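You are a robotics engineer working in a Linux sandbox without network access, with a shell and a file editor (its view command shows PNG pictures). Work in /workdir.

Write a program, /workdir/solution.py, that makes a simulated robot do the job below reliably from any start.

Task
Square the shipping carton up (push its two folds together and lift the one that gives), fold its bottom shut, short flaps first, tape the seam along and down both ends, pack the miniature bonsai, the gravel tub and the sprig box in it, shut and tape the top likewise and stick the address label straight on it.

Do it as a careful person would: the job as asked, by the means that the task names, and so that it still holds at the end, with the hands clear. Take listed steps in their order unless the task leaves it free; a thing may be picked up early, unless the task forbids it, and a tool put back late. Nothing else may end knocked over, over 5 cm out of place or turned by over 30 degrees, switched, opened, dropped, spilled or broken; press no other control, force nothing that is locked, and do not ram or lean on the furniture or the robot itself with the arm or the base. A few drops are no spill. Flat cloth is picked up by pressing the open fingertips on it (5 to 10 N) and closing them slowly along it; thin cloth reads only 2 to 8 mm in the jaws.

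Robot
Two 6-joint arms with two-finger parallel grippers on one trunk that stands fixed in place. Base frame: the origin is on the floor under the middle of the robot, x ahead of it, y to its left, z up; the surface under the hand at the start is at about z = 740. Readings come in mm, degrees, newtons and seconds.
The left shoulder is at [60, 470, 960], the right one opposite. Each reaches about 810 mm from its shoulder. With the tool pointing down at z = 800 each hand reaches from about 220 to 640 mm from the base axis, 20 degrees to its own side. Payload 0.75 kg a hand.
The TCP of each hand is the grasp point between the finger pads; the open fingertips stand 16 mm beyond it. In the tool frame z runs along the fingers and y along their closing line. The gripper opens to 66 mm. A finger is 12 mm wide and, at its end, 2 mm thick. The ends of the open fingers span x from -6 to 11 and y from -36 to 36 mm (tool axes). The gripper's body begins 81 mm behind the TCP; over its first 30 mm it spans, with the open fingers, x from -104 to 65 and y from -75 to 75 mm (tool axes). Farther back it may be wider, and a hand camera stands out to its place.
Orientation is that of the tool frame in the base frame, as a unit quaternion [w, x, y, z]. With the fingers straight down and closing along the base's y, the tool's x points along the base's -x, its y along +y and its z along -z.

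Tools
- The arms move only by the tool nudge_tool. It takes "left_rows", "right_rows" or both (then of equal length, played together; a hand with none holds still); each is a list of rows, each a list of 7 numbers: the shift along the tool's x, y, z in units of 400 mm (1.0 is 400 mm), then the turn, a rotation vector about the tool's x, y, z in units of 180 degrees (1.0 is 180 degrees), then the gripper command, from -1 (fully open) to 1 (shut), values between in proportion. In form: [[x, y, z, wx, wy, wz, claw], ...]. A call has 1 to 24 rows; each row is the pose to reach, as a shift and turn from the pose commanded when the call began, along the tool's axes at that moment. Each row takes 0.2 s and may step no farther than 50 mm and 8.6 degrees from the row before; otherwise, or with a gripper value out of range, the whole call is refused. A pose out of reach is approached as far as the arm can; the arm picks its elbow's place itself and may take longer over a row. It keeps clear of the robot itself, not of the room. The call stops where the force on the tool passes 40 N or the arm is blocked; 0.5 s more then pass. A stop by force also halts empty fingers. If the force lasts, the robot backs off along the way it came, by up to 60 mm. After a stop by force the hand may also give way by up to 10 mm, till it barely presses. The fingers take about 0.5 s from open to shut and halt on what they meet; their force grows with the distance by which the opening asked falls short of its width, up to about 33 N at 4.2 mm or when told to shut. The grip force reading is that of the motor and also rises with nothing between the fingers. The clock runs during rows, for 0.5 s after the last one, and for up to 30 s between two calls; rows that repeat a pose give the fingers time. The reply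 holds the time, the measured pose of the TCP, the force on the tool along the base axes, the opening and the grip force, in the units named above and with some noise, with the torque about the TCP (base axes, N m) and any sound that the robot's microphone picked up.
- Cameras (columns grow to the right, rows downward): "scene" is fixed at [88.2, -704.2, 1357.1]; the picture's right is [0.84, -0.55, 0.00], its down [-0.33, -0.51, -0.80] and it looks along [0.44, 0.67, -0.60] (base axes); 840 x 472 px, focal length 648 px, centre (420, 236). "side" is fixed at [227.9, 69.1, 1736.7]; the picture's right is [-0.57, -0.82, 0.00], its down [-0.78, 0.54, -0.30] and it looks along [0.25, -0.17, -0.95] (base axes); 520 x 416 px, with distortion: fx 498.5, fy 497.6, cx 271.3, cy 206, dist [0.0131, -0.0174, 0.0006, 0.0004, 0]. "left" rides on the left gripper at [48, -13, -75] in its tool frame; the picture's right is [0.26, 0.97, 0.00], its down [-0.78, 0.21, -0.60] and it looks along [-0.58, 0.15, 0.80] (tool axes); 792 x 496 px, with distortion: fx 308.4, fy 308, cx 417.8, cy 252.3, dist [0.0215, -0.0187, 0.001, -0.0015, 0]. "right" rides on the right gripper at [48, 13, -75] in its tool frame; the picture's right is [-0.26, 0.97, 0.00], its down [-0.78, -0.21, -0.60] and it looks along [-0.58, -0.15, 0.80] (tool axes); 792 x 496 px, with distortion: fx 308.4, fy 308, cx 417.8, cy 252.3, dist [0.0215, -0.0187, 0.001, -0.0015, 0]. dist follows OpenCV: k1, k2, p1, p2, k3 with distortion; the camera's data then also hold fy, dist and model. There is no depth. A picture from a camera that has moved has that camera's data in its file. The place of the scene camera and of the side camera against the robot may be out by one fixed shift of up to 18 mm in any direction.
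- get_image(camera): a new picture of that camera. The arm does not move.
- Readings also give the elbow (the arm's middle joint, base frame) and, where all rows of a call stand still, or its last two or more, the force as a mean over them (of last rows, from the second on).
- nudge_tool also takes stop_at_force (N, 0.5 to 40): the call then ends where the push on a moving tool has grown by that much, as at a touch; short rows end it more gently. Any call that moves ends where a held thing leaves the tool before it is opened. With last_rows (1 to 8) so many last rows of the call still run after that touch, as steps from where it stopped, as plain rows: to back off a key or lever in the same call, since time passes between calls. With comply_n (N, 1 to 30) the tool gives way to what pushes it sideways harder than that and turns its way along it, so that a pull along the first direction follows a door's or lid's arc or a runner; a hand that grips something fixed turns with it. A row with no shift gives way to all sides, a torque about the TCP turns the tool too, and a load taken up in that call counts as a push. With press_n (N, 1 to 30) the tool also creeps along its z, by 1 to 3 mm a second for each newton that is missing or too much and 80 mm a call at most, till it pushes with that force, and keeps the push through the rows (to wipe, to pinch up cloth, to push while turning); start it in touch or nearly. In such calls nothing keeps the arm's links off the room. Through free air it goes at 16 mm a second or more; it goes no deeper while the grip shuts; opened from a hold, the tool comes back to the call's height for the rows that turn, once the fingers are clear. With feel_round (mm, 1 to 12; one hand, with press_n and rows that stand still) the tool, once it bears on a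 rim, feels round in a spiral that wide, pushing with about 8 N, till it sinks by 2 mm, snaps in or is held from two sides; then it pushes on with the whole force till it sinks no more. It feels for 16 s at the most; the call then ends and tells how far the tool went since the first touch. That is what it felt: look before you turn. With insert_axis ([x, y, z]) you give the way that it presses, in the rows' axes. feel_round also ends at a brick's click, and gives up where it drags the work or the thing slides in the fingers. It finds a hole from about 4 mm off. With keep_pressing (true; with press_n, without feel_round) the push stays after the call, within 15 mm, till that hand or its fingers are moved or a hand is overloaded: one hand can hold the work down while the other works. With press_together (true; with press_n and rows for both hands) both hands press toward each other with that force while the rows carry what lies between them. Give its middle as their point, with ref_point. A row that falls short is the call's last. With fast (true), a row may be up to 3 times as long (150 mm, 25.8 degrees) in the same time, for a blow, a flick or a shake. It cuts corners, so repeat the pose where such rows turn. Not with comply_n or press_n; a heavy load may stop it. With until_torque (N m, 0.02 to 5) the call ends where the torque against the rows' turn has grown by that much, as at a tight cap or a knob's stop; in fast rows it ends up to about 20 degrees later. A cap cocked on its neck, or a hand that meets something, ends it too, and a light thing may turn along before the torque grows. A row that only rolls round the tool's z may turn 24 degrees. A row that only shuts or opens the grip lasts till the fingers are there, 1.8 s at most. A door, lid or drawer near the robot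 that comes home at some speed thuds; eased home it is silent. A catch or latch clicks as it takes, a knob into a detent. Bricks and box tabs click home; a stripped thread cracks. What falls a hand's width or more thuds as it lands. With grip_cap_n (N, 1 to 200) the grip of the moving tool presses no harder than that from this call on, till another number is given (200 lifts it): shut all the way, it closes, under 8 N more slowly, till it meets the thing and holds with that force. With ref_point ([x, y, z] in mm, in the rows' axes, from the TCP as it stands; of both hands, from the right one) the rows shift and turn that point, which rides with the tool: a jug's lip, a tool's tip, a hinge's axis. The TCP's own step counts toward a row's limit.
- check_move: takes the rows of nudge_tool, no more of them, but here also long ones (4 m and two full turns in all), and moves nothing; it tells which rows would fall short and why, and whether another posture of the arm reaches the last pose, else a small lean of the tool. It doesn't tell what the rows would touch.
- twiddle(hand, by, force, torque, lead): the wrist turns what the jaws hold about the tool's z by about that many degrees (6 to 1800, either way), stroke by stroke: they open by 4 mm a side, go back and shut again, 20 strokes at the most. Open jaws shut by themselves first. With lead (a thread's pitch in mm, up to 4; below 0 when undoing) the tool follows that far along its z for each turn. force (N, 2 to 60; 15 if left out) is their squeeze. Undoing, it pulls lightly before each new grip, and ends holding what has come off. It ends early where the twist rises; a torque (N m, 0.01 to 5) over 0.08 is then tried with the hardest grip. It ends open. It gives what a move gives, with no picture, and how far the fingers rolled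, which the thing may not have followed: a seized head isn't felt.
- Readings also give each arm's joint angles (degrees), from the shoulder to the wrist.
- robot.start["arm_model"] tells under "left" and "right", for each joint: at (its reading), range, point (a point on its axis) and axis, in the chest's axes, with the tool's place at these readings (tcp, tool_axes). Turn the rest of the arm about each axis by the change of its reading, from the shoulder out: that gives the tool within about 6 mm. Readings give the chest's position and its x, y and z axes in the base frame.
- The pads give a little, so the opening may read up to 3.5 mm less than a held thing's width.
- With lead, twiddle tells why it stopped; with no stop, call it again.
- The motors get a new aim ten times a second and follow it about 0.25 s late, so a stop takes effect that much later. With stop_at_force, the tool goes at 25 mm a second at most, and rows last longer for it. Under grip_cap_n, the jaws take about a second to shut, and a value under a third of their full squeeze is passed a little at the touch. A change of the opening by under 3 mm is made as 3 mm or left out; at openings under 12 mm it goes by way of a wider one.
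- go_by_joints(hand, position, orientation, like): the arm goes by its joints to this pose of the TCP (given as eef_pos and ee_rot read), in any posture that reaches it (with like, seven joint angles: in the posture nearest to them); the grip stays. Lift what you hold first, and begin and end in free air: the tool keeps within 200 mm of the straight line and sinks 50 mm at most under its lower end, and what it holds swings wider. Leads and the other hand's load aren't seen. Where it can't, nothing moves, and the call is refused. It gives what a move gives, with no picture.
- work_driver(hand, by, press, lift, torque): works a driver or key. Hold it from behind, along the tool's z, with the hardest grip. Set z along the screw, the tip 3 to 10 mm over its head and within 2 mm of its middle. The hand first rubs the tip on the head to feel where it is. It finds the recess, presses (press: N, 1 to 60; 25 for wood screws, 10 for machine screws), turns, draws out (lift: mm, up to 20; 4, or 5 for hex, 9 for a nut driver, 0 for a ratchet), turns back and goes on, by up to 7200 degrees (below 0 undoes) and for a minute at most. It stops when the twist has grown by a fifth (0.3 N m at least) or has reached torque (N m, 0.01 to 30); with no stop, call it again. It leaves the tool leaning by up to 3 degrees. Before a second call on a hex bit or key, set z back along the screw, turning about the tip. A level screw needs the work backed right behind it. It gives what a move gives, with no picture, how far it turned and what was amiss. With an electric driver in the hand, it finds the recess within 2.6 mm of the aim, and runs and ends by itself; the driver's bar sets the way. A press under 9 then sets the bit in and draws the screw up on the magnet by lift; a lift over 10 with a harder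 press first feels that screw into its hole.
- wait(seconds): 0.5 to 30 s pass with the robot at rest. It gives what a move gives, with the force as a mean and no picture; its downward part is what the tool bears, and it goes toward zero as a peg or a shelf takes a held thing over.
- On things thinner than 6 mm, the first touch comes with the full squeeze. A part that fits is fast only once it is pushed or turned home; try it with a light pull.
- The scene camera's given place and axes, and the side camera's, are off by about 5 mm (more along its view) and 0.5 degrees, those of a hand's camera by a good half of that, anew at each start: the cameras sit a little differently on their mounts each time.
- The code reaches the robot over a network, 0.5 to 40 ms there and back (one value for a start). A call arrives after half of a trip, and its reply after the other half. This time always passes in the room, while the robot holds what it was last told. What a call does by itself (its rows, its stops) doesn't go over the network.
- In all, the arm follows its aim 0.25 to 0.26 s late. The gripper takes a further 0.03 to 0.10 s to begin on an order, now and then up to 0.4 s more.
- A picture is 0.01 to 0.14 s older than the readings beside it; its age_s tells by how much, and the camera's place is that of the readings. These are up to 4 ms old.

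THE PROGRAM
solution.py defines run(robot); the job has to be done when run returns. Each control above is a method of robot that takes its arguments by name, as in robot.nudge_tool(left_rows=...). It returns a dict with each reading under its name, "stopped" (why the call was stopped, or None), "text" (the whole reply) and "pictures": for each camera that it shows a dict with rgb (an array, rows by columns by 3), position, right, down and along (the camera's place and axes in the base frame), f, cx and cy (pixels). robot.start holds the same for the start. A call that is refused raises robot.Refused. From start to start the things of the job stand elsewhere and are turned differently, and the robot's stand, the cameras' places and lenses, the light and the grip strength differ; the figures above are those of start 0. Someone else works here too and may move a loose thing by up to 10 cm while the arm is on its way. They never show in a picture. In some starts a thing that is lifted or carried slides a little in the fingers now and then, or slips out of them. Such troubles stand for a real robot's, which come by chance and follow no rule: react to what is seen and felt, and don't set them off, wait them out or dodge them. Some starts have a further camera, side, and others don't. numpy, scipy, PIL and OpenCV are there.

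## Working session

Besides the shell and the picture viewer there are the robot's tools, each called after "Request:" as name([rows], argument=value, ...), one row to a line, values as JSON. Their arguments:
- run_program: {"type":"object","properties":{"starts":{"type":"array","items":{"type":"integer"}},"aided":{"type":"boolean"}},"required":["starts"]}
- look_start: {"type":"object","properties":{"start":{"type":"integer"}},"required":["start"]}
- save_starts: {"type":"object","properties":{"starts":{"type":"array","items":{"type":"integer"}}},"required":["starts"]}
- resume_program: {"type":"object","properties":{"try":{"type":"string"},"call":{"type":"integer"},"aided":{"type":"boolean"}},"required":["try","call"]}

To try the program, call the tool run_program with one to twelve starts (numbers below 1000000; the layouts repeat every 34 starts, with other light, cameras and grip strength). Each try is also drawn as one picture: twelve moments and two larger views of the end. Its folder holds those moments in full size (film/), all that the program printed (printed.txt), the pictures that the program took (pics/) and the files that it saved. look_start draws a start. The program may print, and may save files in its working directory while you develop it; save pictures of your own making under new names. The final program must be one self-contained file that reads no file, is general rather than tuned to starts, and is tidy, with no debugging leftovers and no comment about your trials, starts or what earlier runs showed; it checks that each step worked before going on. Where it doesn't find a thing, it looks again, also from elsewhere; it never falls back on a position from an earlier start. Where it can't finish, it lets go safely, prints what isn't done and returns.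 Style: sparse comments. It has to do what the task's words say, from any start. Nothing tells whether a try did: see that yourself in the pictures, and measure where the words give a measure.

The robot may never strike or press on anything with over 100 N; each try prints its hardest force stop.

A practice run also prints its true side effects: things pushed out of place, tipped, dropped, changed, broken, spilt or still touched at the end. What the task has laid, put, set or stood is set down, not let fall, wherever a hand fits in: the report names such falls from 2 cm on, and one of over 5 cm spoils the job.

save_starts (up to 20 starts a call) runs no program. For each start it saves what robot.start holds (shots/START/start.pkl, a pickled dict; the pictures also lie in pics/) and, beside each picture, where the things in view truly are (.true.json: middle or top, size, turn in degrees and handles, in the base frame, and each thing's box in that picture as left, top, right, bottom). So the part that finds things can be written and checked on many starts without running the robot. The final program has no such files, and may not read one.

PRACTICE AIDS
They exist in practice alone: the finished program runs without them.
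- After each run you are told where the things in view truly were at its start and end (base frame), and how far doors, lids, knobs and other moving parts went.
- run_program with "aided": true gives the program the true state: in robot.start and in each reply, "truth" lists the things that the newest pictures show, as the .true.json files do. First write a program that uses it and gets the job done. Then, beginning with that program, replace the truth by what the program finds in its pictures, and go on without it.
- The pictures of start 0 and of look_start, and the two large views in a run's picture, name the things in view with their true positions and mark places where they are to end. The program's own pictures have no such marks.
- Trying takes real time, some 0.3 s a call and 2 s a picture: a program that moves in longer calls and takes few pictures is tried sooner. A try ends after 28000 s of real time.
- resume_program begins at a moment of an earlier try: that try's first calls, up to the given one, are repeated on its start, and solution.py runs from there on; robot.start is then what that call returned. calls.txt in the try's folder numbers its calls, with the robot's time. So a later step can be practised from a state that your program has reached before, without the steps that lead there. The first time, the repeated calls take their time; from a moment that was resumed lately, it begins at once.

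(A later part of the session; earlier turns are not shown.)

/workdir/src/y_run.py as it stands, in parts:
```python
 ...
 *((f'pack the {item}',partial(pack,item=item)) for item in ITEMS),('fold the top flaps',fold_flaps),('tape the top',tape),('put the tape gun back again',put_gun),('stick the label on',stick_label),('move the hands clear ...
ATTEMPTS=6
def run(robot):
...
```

View /workdir/tmp/m.png

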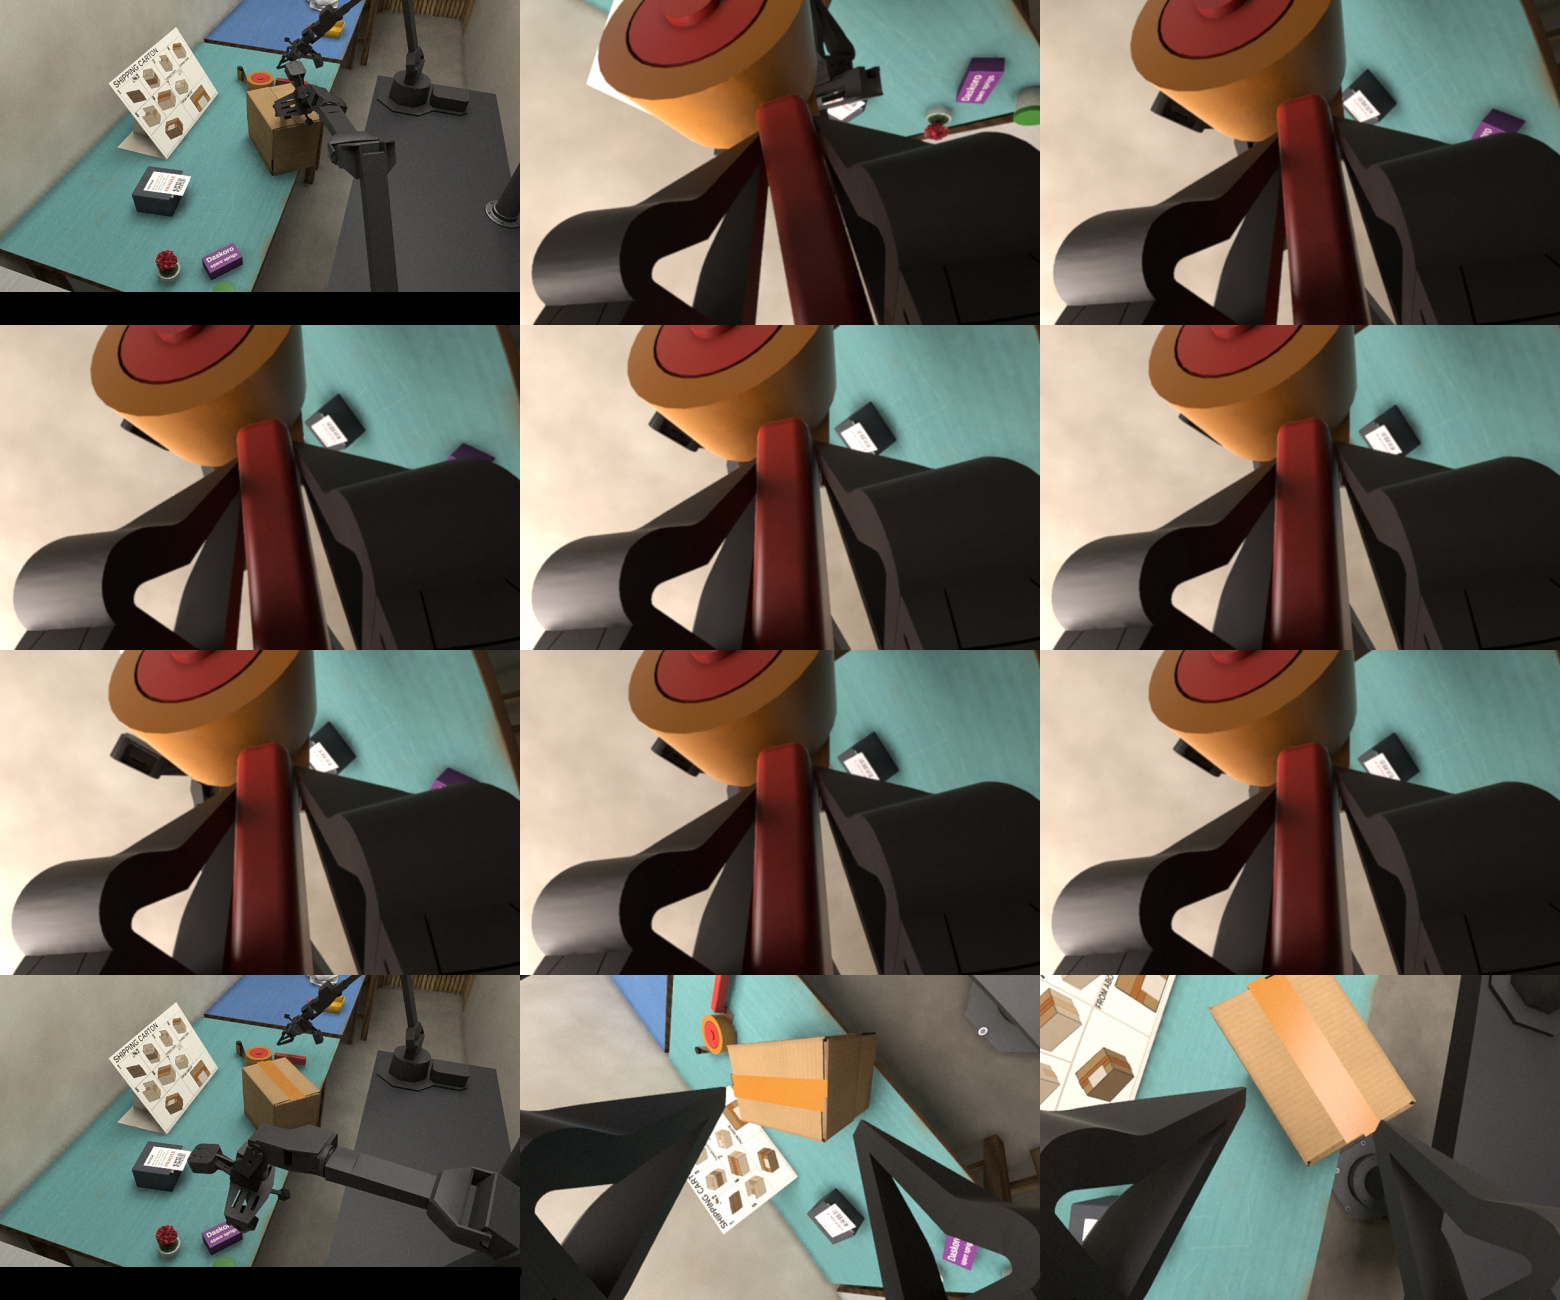

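```bash
cd /workdir; ./bd 6; sed -i 's/^ATTEMPTS=6/ATTEMPTS=2/' solution.py; grep -n "^[0-9]* -\?[0-9.]*,.*rol " runs/139_start269/out.txt | head -24 | cut -c1-150
```

```text
98:416 142,12,141,0,0 rol 150,-5.7,81 grip -42,-17,2.1,46,0.1,-0.2 trim 0,0,0 rips 0 
99:420 142,12,141,0,0 rol 142,-0.4,11.3 grip -42,-16.2,1.7,45,0,-0.5 trim 0,0,0 rips 0 
100:426 126,12,141,-8,0 rol 122,-2.9,20 grip -42,-15.4,1.6,45,-0.1,-2.5 trim 0,2.1,1.3 rips 1 
101:434 126,44,131,-8,0 rol 121,1.4,37 grip -43,-14.5,0.7,44,-0.2,-6.2 trim 0,4.4,3.3 rips 2 
102:447 99,78,124,0,0 rol 103,-0.5,73 grip -44,-15.5,1.6,45,-0.1,-3.1 trim 0,-0.4,3.1 rips 2 
103:450 99,69,124,0,-2 rol 99,3.5,66 grip -44,-15.8,1.6,44,-0.1,-1.7 trim 0.2,-0.6,0 rips 2 
104:452 99,69,124,0,-4 rol 98,1.4,66 grip -44,-16.2,1.8,44,-0.1,-0.5 trim 0.7,-1.1,0 rips 2 
105:454 99,69,124,0,-6 rol 98,2.2,66 grip -44,-16.6,1.4,43,0,0.9 trim 1.3,-1.2,0 rips 3 
106:458 88,69,121,0,-8 rol 89,0.4,66 grip -44,-17.6,2,43,0,2.5 trim -0.7,-1.6,0 rips 4 
107:484 -10,69,91,0,-8 rol -23,1.1,66 grip -43,-18.5,2.6,42,-0.1,3.1 trim 4.5,2.5,0 rips 10 
108:498 -70,69,67,0,-8 rol -68,0.2,66 grip -43,-17.9,1.2,42,0,-0.7 trim -1.6,0.2,0 rips 12 
109:504 -91,69,58,0,-8 rol -90,1.5,66 grip -43,-17,0.3,41,0,-2.6 trim -1.9,0.2,0 rips 13 
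110:522 -134,44,33,0,0 rol -131,1.1,47 grip -44,-18.3,0.9,41,-0.1,-0.5 trim 6.5,3.5,7.5 rips 14 
111:525 -126,44,33,2,0 rol -123,-2.7,49 grip -44,-18.7,0.9,41,0,-0.5 trim 0,3.9,7.4 rips 14 
112:527 -126,44,33,4,0 rol -122,-2.5,46 grip -44,-18.7,1,41,-0.1,0.1 trim 0,5.1,7.1 rips 14 
113:529 -126,44,33,6,0 rol -121,-1,45 grip -44,-19.2,1.2,41,0,1.2 trim 0,6,7 rips 14 
114:531 -126,44,33,8,0 rol -121,-1.1,42 grip -44,-20,2.1,40,0,3.4 trim 0,7.5,7 rips 15 
115:536 -126,32,32,8,0 rol -121,2.4,26 grip -45,-21,2.8,40,0,5.3 trim 0,7.6,6.9 rips 16 
116:542 -126,12,32,8,0 rol -119,-0.5,11.4 grip -46,-21,3.8,40,0,5.6 trim 0,8,6.6 rips 17 
117:550 -126,12,56,7,0 rol -123,-3.4,13.5 grip -46,-21,3.2,41,-0.1,6 trim 0,8,8 rips 17 snap
201:893 142,12,141,0,0 rol 149,-0.8,85 grip -42,-17.1,2.5,45,0.2,-0.3 trim 0,0,0 rips 0 
202:900 142,12,141,0,0 rol 142,0,12.2 grip -42,-15.9,2.3,45,0.1,-0.7 trim 0,0,0 rips 0 
203:906 126,12,141,-8,0 rol 123,-0.4,13.3 grip -43,-15,2.5,45,0.1,-5.8 trim 0,1,0.7 rips 1 
204:914 126,44,131,-8,0 rol 124,1,41 grip -43,-15,2.6,44,0.1,-7.4 trim 0,6.1,2.6 rips 3 
```

Request:
run_program(starts=[303,337,371], aided=true)

```text
start 303: the program ran to its end; ended at 618 s after 462 calls; force stops 0; side effects: none; picture: runs/144_start303/film.png
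truly, at the start (base frame, mm): shipping carton middle [509.0, -148.0, 742.0], turned -102.0 degrees; miniature bonsai middle [559.0, 266.0, 783.0], turned 58.0 degrees; shipping carton inside top [460.0, -138.0, 818.0], turned -102.0 degrees; gravel tub middle [400.0, 53.0, 771.0], turned 128.0 degrees; sprig box middle [517.0, 74.0, 757.0], turned -148.0 degrees; address label middle [674.0, 162.0, 815.0], turned -81.0 degrees; shipping carton front bottom flap middle [417.0, -128.0, 742.0], turned to 0.0 degrees (shut 90.0, open 0.0); shipping carton left bottom flap middle [428.0, -95.0, 748.0], turned to 0.0 degrees (shut 90.0, open 0.0); shipping carton back bottom flap middle [386.0, -275.0, 751.0], turned to 0.0 degrees (shut 90.0, open 0.0); shipping carton left wall middle [516.0, -114.0, 748.0], turned to 2.0 degrees (shut 90.0, open 0.0); shipping carton back wall middle [478.0, -295.0, 751.0], turned to 178.0 degrees (shut 90.0, open 0.0); shipping carton left top flap middle [604.0, -132.0, 748.0], turned to 0.0 degrees (shut 90.0, open 0.0); shipping carton front top flap middle [601.0, -168.0, 742.0], turned to 0.0 degrees (shut 90.0, open 0.0); shipping carton back top flap middle [570.0, -314.0, 751.0], turned to 0.0 degrees (shut 90.0, open 0.0)
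truly, at the end (base frame, mm): shipping carton middle [381.0, -210.0, 871.0], turned -48.0 degrees; miniature bonsai middle [554.0, 383.0, 783.0], turned 68.0 degrees; shipping carton inside top [438.0, -159.0, 921.0], turned -48.0 degrees; gravel tub middle [394.0, 413.0, 771.0], turned 170.0 degrees; sprig box middle [443.0, 314.0, 757.0], turned -129.0 degrees; address label middle [674.0, 162.0, 815.0], turned -81.0 degrees; shipping carton front bottom flap middle [404.0, -190.0, 950.0], turned to 53.0 degrees (shut 90.0, open 0.0); shipping carton right bottom flap middle [490.0, -214.0, 924.0], turned to 88.6 degrees (shut 90.0, open 0.0); shipping carton right wall middle [515.0, -243.0, 871.0], turned to 87.9 degrees (shut 90.0, open 0.0); shipping carton back bottom flap middle [476.0, -131.0, 950.0], turned to 52.6 degrees (shut 90.0, open 0.0); shipping carton front top flap middle [382.0, -210.0, 778.0], turned to 1.1 degrees (shut 90.0, open 0.0); shipping carton left bottom flap middle [389.0, -107.0, 924.0], turned to 88.6 degrees (shut 90.0, open 0.0); shipping carton right top flap middle [515.0, -244.0, 782.0], turned to 0.1 degrees (shut 90.0, open 0.0); shipping carton left wall middle [364.0, -78.0, 871.0], turned to 87.9 degrees (shut 90.0, open 0.0); shipping carton back wall middle [498.0, -111.0, 871.0], turned to 92.1 degrees (shut 90.0, open 0.0); red tape gun middle [588.0, -515.0, 769.0], turned 4.0 degrees
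truly, parts that move: shipping carton front bottom flap turns from 90 (shut) to 0 (open) degrees: 0 at the start, -1.4 to 90.3 on the way, 53 at the end; shipping carton left bottom flap turns from 90 (shut) to 0 (open) degrees: 0 at the start, -0.1 to 141.2 on the way, 88.6 at the end; shipping carton back bottom flap turns from 90 (shut) to 0 (open) degrees: 0 at the start, -4 to 90.3 on the way, 52.6 at the end; shipping carton left wall turns from 90 (shut) to 0 (open) degrees: 2 at the start, 2 to 132.9 on the way, 87.9 at the end; shipping carton back wall turns from 90 (shut) to 0 (open) degrees: 178 at the start, 47.1 to 178 on the way, 92.1 at the end; shipping carton left top flap turns from 90 (shut) to 0 (open) degrees: 0 at the start, -2.8 to 0.4 on the way, -1.1 at the end; shipping carton front top flap turns from 90 (shut) to 0 (open) degrees: 0 at the start, -1 to 7.2 on the way, 1.1 at the end; shipping carton back top flap turns from 90 (shut) to 0 (open) degrees: 0 at the start, 0 to 8.3 on the way, 1.9 at the end

start 337: the program ran to its end; ended at 787 s after 644 calls; force stops 0; side effects: post gun is still touched; picture: runs/144_start337/film.png
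truly, at the start (base frame, mm): shipping carton middle [509.0, -148.0, 742.0], turned -102.0 degrees; miniature bonsai middle [559.0, 266.0, 783.0], turned 58.0 degrees; shipping carton inside top [460.0, -138.0, 818.0], turned -102.0 degrees; gravel tub middle [400.0, 53.0, 771.0], turned 128.0 degrees; sprig box middle [517.0, 74.0, 757.0], turned -148.0 degrees; address label middle [674.0, 162.0, 815.0], turned -81.0 degrees; shipping carton back bottom flap middle [386.0, -275.0, 751.0], turned to 0.0 degrees (shut 90.0, open 0.0); shipping carton front bottom flap middle [417.0, -128.0, 742.0], turned to 0.0 degrees (shut 90.0, open 0.0); shipping carton left bottom flap middle [428.0, -95.0, 748.0], turned to 0.0 degrees (shut 90.0, open 0.0); shipping carton back wall middle [478.0, -295.0, 751.0], turned to 178.0 degrees (shut 90.0, open 0.0); shipping carton left wall middle [516.0, -114.0, 748.0], turned to 2.0 degrees (shut 90.0, open 0.0); shipping carton back top flap middle [570.0, -314.0, 751.0], turned to 0.0 degrees (shut 90.0, open 0.0); shipping carton front top flap middle [601.0, -168.0, 742.0], turned to 0.0 degrees (shut 90.0, open 0.0); shipping carton left top flap middle [604.0, -132.0, 748.0], turned to 0.0 degrees (shut 90.0, open 0.0)
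truly, at the end (base frame, mm): shipping carton middle [396.0, -210.0, 871.0], turned -45.0 degrees; miniature bonsai middle [554.0, 392.0, 783.0], turned 71.0 degrees; shipping carton inside top [450.0, -156.0, 921.0], turned -45.0 degrees; gravel tub middle [395.0, 410.0, 771.0], turned 170.0 degrees; sprig box middle [448.0, 313.0, 757.0], turned -129.0 degrees; address label middle [674.0, 162.0, 815.0], turned -81.0 degrees; red tape gun middle [565.0, -327.0, 1170.0], turned 130.0 degrees; shipping carton left bottom flap middle [399.0, -107.0, 923.0], turned to 90.0 degrees (shut 90.0, open 0.0); shipping carton back bottom flap middle [482.0, -133.0, 927.0], turned to 90.3 degrees (shut 90.0, open 0.0); shipping carton front bottom flap middle [423.0, -183.0, 927.0], turned to 90.2 degrees (shut 90.0, open 0.0); shipping carton left wall middle [374.0, -79.0, 871.0], turned to 87.4 degrees (shut 90.0, open 0.0); shipping carton back wall middle [509.0, -106.0, 871.0], turned to 92.6 degrees (shut 90.0, open 0.0); shipping carton right bottom flap middle [506.0, -209.0, 923.0], turned to 90.0 degrees (shut 90.0, open 0.0); shipping carton left top flap middle [374.0, -80.0, 782.0], turned to 1.3 degrees (shut 90.0, open 0.0); shipping carton right wall middle [532.0, -237.0, 871.0], turned to 87.4 degrees (shut 90.0, open 0.0); shipping carton back top flap middle [509.0, -107.0, 778.0], turned to 0.6 degrees (shut 90.0, open 0.0)
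truly, parts that move: shipping carton back bottom flap turns from 90 (shut) to 0 (open) degrees: 0 at the start, -3.7 to 90.3 on the way, 90.3 at the end; shipping carton front bottom flap turns from 90 (shut) to 0 (open) degrees: 0 at the start, -4.3 to 90.3 on the way, 90.2 at the end; shipping carton left bottom flap turns from 90 (shut) to 0 (open) degrees: 0 at the start, 0 to 141.4 on the way, 90 at the end; shipping carton back wall turns from 90 (shut) to 0 (open) degrees: 178 at the start, 45.3 to 178 on the way, 92.6 at the end; shipping carton left wall turns from 90 (shut) to 0 (open) degrees: 2 at the start, 2 to 134.7 on the way, 87.4 at the end; shipping carton back top flap turns from 90 (shut) to 0 (open) degrees: 0 at the start, -0.8 to 3 on the way, 0.6 at the end; shipping carton front top flap turns from 90 (shut) to 0 (open) degrees: 0 at the start, -0.3 to 4.3 on the way, 0.7 at the end; shipping carton left top flap turns from 90 (shut) to 0 (open) degrees: 0 at the start, -1 to 2.4 on the way, 1.3 at the end

start 371: the program ran to its end; ended at 750 s after 631 calls; force stops 0; side effects: post gun is still touched; picture: runs/144_start371/film.png
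truly, at the start (base frame, mm): miniature bonsai middle [559.0, 266.0, 783.0], turned 58.0 degrees; shipping carton inside top [460.0, -138.0, 818.0], turned -102.0 degrees; gravel tub middle [400.0, 53.0, 771.0], turned 128.0 degrees; sprig box middle [517.0, 74.0, 757.0], turned -148.0 degrees; address label middle [674.0, 162.0, 815.0], turned -81.0 degrees; shipping carton front bottom flap middle [417.0, -128.0, 742.0], turned to 0.0 degrees (shut 90.0, open 0.0); shipping carton left bottom flap middle [428.0, -95.0, 748.0], turned to 0.0 degrees (shut 90.0, open 0.0); shipping carton back bottom flap middle [386.0, -275.0, 751.0], turned to 0.0 degrees (shut 90.0, open 0.0); shipping carton left wall middle [516.0, -114.0, 748.0], turned to 2.0 degrees (shut 90.0, open 0.0); shipping carton right bottom flap middle [382.0, -310.0, 744.0], turned to -0.0 degrees (shut 90.0, open 0.0); shipping carton back wall middle [478.0, -295.0, 751.0], turned to 178.0 degrees (shut 90.0, open 0.0); shipping carton right wall middle [470.0, -329.0, 744.0], turned to 2.0 degrees (shut 90.0, open 0.0); shipping carton left top flap middle [604.0, -132.0, 748.0], turned to 0.0 degrees (shut 90.0, open 0.0); shipping carton front top flap middle [601.0, -168.0, 742.0], turned to 0.0 degrees (shut 90.0, open 0.0); shipping carton back top flap middle [570.0, -314.0, 751.0], turned to 0.0 degrees (shut 90.0, open 0.0); shipping carton right top flap middle [558.0, -348.0, 744.0], turned to -0.0 degrees (shut 90.0, open 0.0)
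truly, at the end (base frame, mm): shipping carton middle [384.0, -217.0, 871.0], turned -46.0 degrees; miniature bonsai middle [558.0, 382.0, 783.0], turned 70.0 degrees; shipping carton inside top [438.0, -163.0, 921.0], turned -46.0 degrees; gravel tub middle [402.0, 412.0, 771.0], turned 166.0 degrees; sprig box middle [445.0, 311.0, 757.0], turned -130.0 degrees; address label middle [674.0, 162.0, 815.0], turned -81.0 degrees; red tape gun middle [590.0, -359.0, 1167.0], turned 126.0 degrees; shipping carton left bottom flap middle [388.0, -114.0, 923.0], turned to 90.0 degrees (shut 90.0, open 0.0); shipping carton back bottom flap middle [470.0, -141.0, 927.0], turned to 90.3 degrees (shut 90.0, open 0.0); shipping carton left wall middle [362.0, -86.0, 871.0], turned to 87.5 degrees (shut 90.0, open 0.0); shipping carton front bottom flap middle [411.0, -190.0, 927.0], turned to 90.2 degrees (shut 90.0, open 0.0); shipping carton back wall middle [498.0, -114.0, 871.0], turned to 92.5 degrees (shut 90.0, open 0.0); shipping carton left top flap middle [362.0, -86.0, 782.0], turned to 0.0 degrees (shut 90.0, open 0.0); shipping carton back top flap middle [498.0, -114.0, 778.0], turned to 0.3 degrees (shut 90.0, open 0.0); shipping carton right wall middle [519.0, -245.0, 871.0], turned to 87.5 degrees (shut 90.0, open 0.0); shipping carton front top flap middle [384.0, -217.0, 778.0], turned to 1.0 degrees (shut 90.0, open 0.0)
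truly, parts that move: shipping carton front bottom flap turns from 90 (shut) to 0 (open) degrees: 0 at the start, -4.7 to 90.3 on the way, 90.2 at the end; shipping carton left bottom flap turns from 90 (shut) to 0 (open) degrees: 0 at the start, -0.2 to 141.2 on the way, 90 at the end; shipping carton back bottom flap turns from 90 (shut) to 0 (open) degrees: 0 at the start, -3.1 to 90.3 on the way, 90.3 at the end; shipping carton left wall turns from 90 (shut) to 0 (open) degrees: 2 at the start, 2 to 134.3 on the way, 87.5 at the end; shipping carton right bottom flap turns from 90 (shut) to 0 (open) degrees: -0 at the start, -0 to 141.2 on the way, 90 at the end; shipping carton back wall turns from 90 (shut) to 0 (open) degrees: 178 at the start, 45.7 to 178 on the way, 92.5 at the end; shipping carton right wall turns from 90 (shut) to 0 (open) degrees: 2 at the start, 2 to 134.3 on the way, 87.5 at the end; shipping carton left top flap turns from 90 (shut) to 0 (open) degrees: 0 at the start, 0 to 0 on the way, 0 at the end
```

```bash
cd /workdir; ls runs | grep ^144; for d in runs/144_start*; do echo == $d; grep -nE 'Trouble|rol |station|hold|Not done|step' $d/out.txt | cut -c1-220 | head -50; done
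```

```text
144_start303
144_start337
144_start371
== runs/144_start303
20:106 station <420,15,-85.0 s48.0 0,0,0,0> 9.7 66,10,10,10,10,10,10,10,10
21:106 station <480,-50,-105.0 s2.0L 0,0,0,0> 25 10,9.6,10,9.9,10
26:120 station <480,-50,-105.0 s2.1L 0,0,0,0> 25 9.6,9.9,10,10,10
30:130 station <483,-53,-105.2 s1.6L 0,0,0,0> 27 9.6,9.8,10,10,10
51:209 station <420,15,-85.0 s48.0 0,0,0,0> 9.7 66,10,10,10,10,10,10,10,10
56:224 station <420,15,-85.0 s48.0 0,0,0,0> 9.7 66,10,10,10,10,10,10,10,10
73:317 station <435,-165,-50.0 s90.0 87,85,0,40> 1.1 -1.5,2,10,10,4.6,10
81:356 hold 58 1.1 l:-0.1,-0.3,5.4
82:358 hold 56 2.3 l:0,-0.1,5.3
83:360 hold 54 3.4 l:-0.1,0.1,5.6
84:362 hold 51 4.4 l:-0.3,0.2,4.6
85:364 hold 47 5.1 l:-1.1,0.1,3.5
86:366 hold 41 5.4 l:-1.3,-0.4,1.1
87:368 hold 29 5.2 l:-0.6,0.5,-0.8
88:369 hold 15.8 4.9 l:-3,-0.8,-1.5
89:370 hold 4.8 5.1 l:-2.9,-1,0.8
91:Trouble in the step "tape the bottom": the carton has slid out of reach
94:396 station <435,-165,-50.0 s90.0 90,90,51,48> 1.1 -1.5,2,10,10,4.6,10
100:437 hold 53 0 l:-0.6,-0.4,0.1
101:439 hold 49 0.7 l:0.6,-0.5,3.2
102:441 hold 46 1.6 l:0.5,0.2,4.3
103:442 hold 42 2.2 l:-1.7,-0.8,2.9
104:444 hold 29 2.1 l:0.4,0.5,-0.4
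105:445 hold 19.5 2.7 l:0.3,0.2,2.8
106:446 hold 8.7 3 l:-1.5,-1,1.5
107:447 hold 2.7 4.5 l:-1.2,-1.1,6.8
110:Trouble in the step "tape the bottom": the carton has slid out of reach
112:Not done: tape the bottom, put the tape gun back, turn the carton over, spread the top flaps, pack the sprig box, pack the gravel tub, pack the bonsai, fold the top flaps, tape the top, put the tape gun back again, s
== runs/144_start337
20:102 station <435,15,-85.0 s48.0 0,0,0,0> 23 67,10,10,10,10,10,10,10,10
21:102 station <480,-50,-105.0 s2.0L 0,0,0,0> 27 10,9.6,10,9.9,10
26:118 station <480,-50,-105.0 s2.2L 0,0,0,0> 27 9.6,9.9,10,10,10
31:130 station <479,-51,-105.5 s1.6L 0,0,0,0> 24 10,8.7,10,10,10
52:208 station <435,15,-85.0 s48.0 0,0,0,0> 23 67,10,10,10,10,10,10,10,10
57:227 station <435,15,-85.0 s48.0 0,0,0,0> 23 67,10,10,10,10,10,10,10,10
75:326 station <435,-165,-50.0 s90.0 86,85,0,40> 1.7 -1.5,2,9.9,10,4.6,10
82:351 station <435,-165,-50.0 s90.0 86,85,41,40> 1.7 -1.5,2,10,10,4.6,10
88:386 hold 57 1 l:-1.4,1.7,4.7
89:388 hold 56 2.4 l:-1,1.2,6.7
90:389 hold 52 3.2 l:-0.3,2.5,3.8
91:391 hold 46 3.4 l:1.3,3,0.8
92:393 hold 41 3.8 l:1.5,3.1,2.2
93:395 hold 35 5.2 l:0,1.8,6.9
94:396 hold 22 4.9 l:-0.8,2.3,-1.4
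95:397 hold 11.5 5.4 l:-0.6,2,2
96:398 hold 2.3 6 l:0.3,1.9,3
98:Trouble in the step "tape the bottom": the carton has slid out of reach
101:424 station <435,-165,-50.0 s90.0 90,90,48,50> 1.7 -1.5,2,10,10,4.6,10
107:461 hold 53 0 l:-1.5,0.5,-0.2
108:463 hold 50 1.1 l:-0.1,-0.1,5
109:465 hold 47 2.1 l:1.1,0.6,4.8
110:466 hold 42 2.5 l:2.1,1.3,2.1
111:468 hold 30 2.6 l:1.4,0.9,0.5
112:469 hold 18 2.7 l:1.8,1.6,0.6
113:470 hold 6.8 3 l:2,1.4,1
114:471 hold 2.2 4.7 l:2.5,0.4,8.6
120:497 142,12,141,0,0 rol 151,-2.5,90 grip -42,-16.6,2.3,43,0.2,-0.3 trim 0,0,0 rips 0 
121:501 142,12,141,0,0 rol 141,-1.7,12.7 grip -42,-15.8,2.8,44,0,-0.2 trim 0,0,0 rips 0 
122:507 126,12,141,-8,0 rol 122,-2.5,16.5 grip -43,-15.5,2.2,43,0,-2.9 trim 0,2.8,1.1 rips 1 
123:515 126,44,131,-8,0 rol 121,1.9,39 grip -43,-14.4,0.1,42,-0.2,-5.8 trim 0,6,2.9 rips 2 
124:528 99,78,124,0,0 rol 100,2.4,76 grip -44,-15.5,2.2,42,0,-1.8 trim 1,-0.8,1.6 rips 3 
125:531 99,69,124,0,-2 rol 101,-1.1,66 grip -44,-16.1,2.4,42,0,-1.1 trim 1.4,-0.6,0 rips 3 
126:533 99,69,124,0,-4 rol 101,-0.2,66 grip -44,-16.4,2.9,42,0,-0.2 trim 1,-0.4,0 rips 3 
127:535 99,69,124,0,-6 rol 101,0.2,66 grip -44,-16.2,3.2,42,0,0.6 trim 0.7,-0.3,0 rips 4 
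128:539 88,69,121,0,-8 rol 88,0.5,66 grip -44,-16.7,3,41,0.1,1.6 trim 0.3,0.2,0 rips 5 
129:568 -10,69,91,0,-8 rol -23,2.4,67 grip -44,-18.2,3.9,40,0,2.7 trim 4.1,5,0 rips 11 
130:582 -70,69,67,0,-8 rol -69,0.5,67 grip -43,-17.2,2,39,0,-1.4 trim -2.7,2.5,0 rips 13 
131:588 -91,69,58,0,-8 rol -87,2.3,68 grip -42,-16.3,0.7,39,-0.1,-4 trim -4.3,1.8,0 rips 14 
132:606 -134,44,33,0,0 rol -130,1.9,41 grip -44,-17.7,4.1,39,0,-1.4 trim 4.9,5.2,7.9 rips 15 
133:609 -126,44,33,2,0 rol -121,-3.4,49 grip -45,-17.8,5.5,40,0,-1.9 trim 0,6.4,7.6 rips 15 
134:611 -126,44,33,4,0 rol -118,-1.3,43 grip -46,-17.9,6.1,40,-0.1,-1.6 trim 0,7,8 rips 15 
135:613 -126,44,33,6,0 rol -118,-0.9,44 grip -46,-18.6,6.1,40,-0.1,-0.5 trim 0,7.2,8 rips 15 
136:615 -126,44,33,8,0 rol -119,0,44 grip -44,-19.1,3.6,39,-0.1,2.3 trim 0,7.6,7 rips 16 
137:620 -126,32,32,8,0 rol -118,5.9,28 grip -45,-19.9,4.4,37,0,3.8 trim 0,8,5.9 rips 17 
138:626 -126,12,32,8,0 rol -116,7.8,10.7 grip -46,-21,4.7,35,0,5 trim 0,7.9,5.2 rips 18 
139:634 -126,12,56,7,0 rol -117,-3.5,13.5 grip -45,-21,5.3,35,0,5.4 trim 0,8,8 rips 18 snap
== runs/144_start371
18:Trouble in the step "make room for the carton": the gravel tub was missed
28:142 station <420,15,-85.0 s48.0 0,0,0,0> 9.7 66,10,10,10,10,10,10,10,10
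29:142 station <480,-50,-105.0 s1.8L 0,0,0,0> 25 10,9.9,9.6,10,10
34:155 station <480,-50,-105.0 s1.7L 0,0,0,0> 25 9.9,9.6,10,10,10
38:165 station <479,-52,-105.2 s1.8L 0,0,0,0> 23 9.8,9.1,10,10,10
45:187 station <420,15,-85.0 s48.0 0,0,0,0> 9.7 66,10,10,10,10,10,10,10,10
46:187 station <486,-57,-106.5 s1.3L 0,0,0,0> 25 10,8.7,10,10,10
67:264 station <420,15,-85.0 s48.0 0,0,0,0> 9.7 66,10,10,10,10,10,10,10,10
72:281 station <420,15,-85.0 s48.0 0,0,0,0> 9.7 66,10,10,10,10,10,10,10,10
90:384 station <435,-165,-50.0 s90.0 87,85,0,39> 1.1 -1.5,2,10,10,4.6,10
97:412 station <435,-165,-50.0 s90.0 87,85,41,39> 1.1 -1.5,2,10,10,4.6,10
103:451 hold 56 0.7 l:-0.2,-0.6,3.4
104:453 hold 52 1.5 l:0.8,-1.1,3.8
105:455 hold 51 2.7 l:0.5,-1,5.8
106:457 hold 49 3.9 l:0.4,-0.8,5.7
107:459 hold 42 3.9 l:-1.7,-0.6,0.1
108:461 hold 30 4.1 l:-1.3,-0.2,1
109:462 hold 15.7 3.6 l:1.1,2,-2.4
110:463 hold 3.9 3.7 l:1.2,1,0.2
115:487 142,12,141,0,0 rol 155,-3.7,85 grip -42,-17.1,1.8,46,0.1,-0.5 trim 0,0,0 rips 0 
116:494 142,12,141,0,0 rol 143,-1.4,12.9 grip -42,-16.6,2.5,47,0,-0.7 trim 0,0,0 rips 0 
117:500 126,12,141,-8,0 rol 120,-2.2,19.3 grip -42,-15.7,1.9,47,0,-2.6 trim 0,1.9,1.6 rips 1 
118:508 126,44,131,-8,0 rol 119,2.7,40 grip -42,-15.6,0.6,46,-0.2,-4.9 trim 0,3.6,3.3 rips 2 
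119:521 99,78,124,0,0 rol 104,2,70 grip -43,-16.1,2.4,46,0,-2.3 trim 1.5,0.1,2.3 rips 2 
120:524 99,69,124,0,-2 rol 100,0.8,68 grip -44,-16.8,2.8,46,-0.1,-0.8 trim 1.4,-0.3,0 rips 2 
121:526 99,69,124,0,-4 rol 99,1.5,67 grip -43,-16.9,2.9,46,-0.1,0.2 trim 1.8,-1.2,0 rips 3 
122:530 88,69,121,0,-8 rol 90,1.3,67 grip -44,-17.3,2.9,45,-0.1,2.2 trim 1,-1.6,0 rips 3 
123:559 -10,69,91,0,-8 rol -23,3.1,67 grip -43,-17.6,1.6,44,0.2,2.5 trim 5.7,2.5,0 rips 10 
124:573 -70,69,67,0,-8 rol -67,2.1,67 grip -43,-17.7,0.9,43,0.1,-1.1 trim -1.9,1.5,0 rips 12 
125:579 -91,69,58,0,-8 rol -90,0.6,67 grip -42,-17,0.7,43,0,-2.6 trim -4.1,1.7,0 rips 13 
126:597 -134,44,33,0,0 rol -131,2.1,47 grip -43,-17.8,0.9,43,0,-0.5 trim 5,5.1,6.3 rips 14 
127:600 -126,44,33,2,0 rol -125,-1.9,47 grip -43,-18,1.3,43,0,-0.1 trim 0,5.3,6.9 rips 14 
128:602 -126,44,33,4,0 rol -125,-1.9,46 grip -43,-18.2,1.3,43,0.1,0.4 trim 0,6.3,6.6 rips 14 
129:604 -126,44,33,6,0 rol -125,-2.2,44 grip -43,-18.6,1.5,43,0.1,1.9 trim 0,7.4,6.3 rips 15 
130:609 -126,32,32,8,0 rol -124,-2.6,31 grip -44,-19,1.9,43,0.1,4 trim 0,8,5.6 rips 16 
131:615 -126,12,32,8,0 rol -124,-1.4,9.1 grip -44,-19.5,1.9,44,0,6.1 trim 0,8,4.1 rips 17 
132:623 -126,12,56,7,0 rol -126,-3.2,14 grip -43,-19.2,2.3,44,0,6.6 trim 0,8,7.7 rips 17 snap
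```

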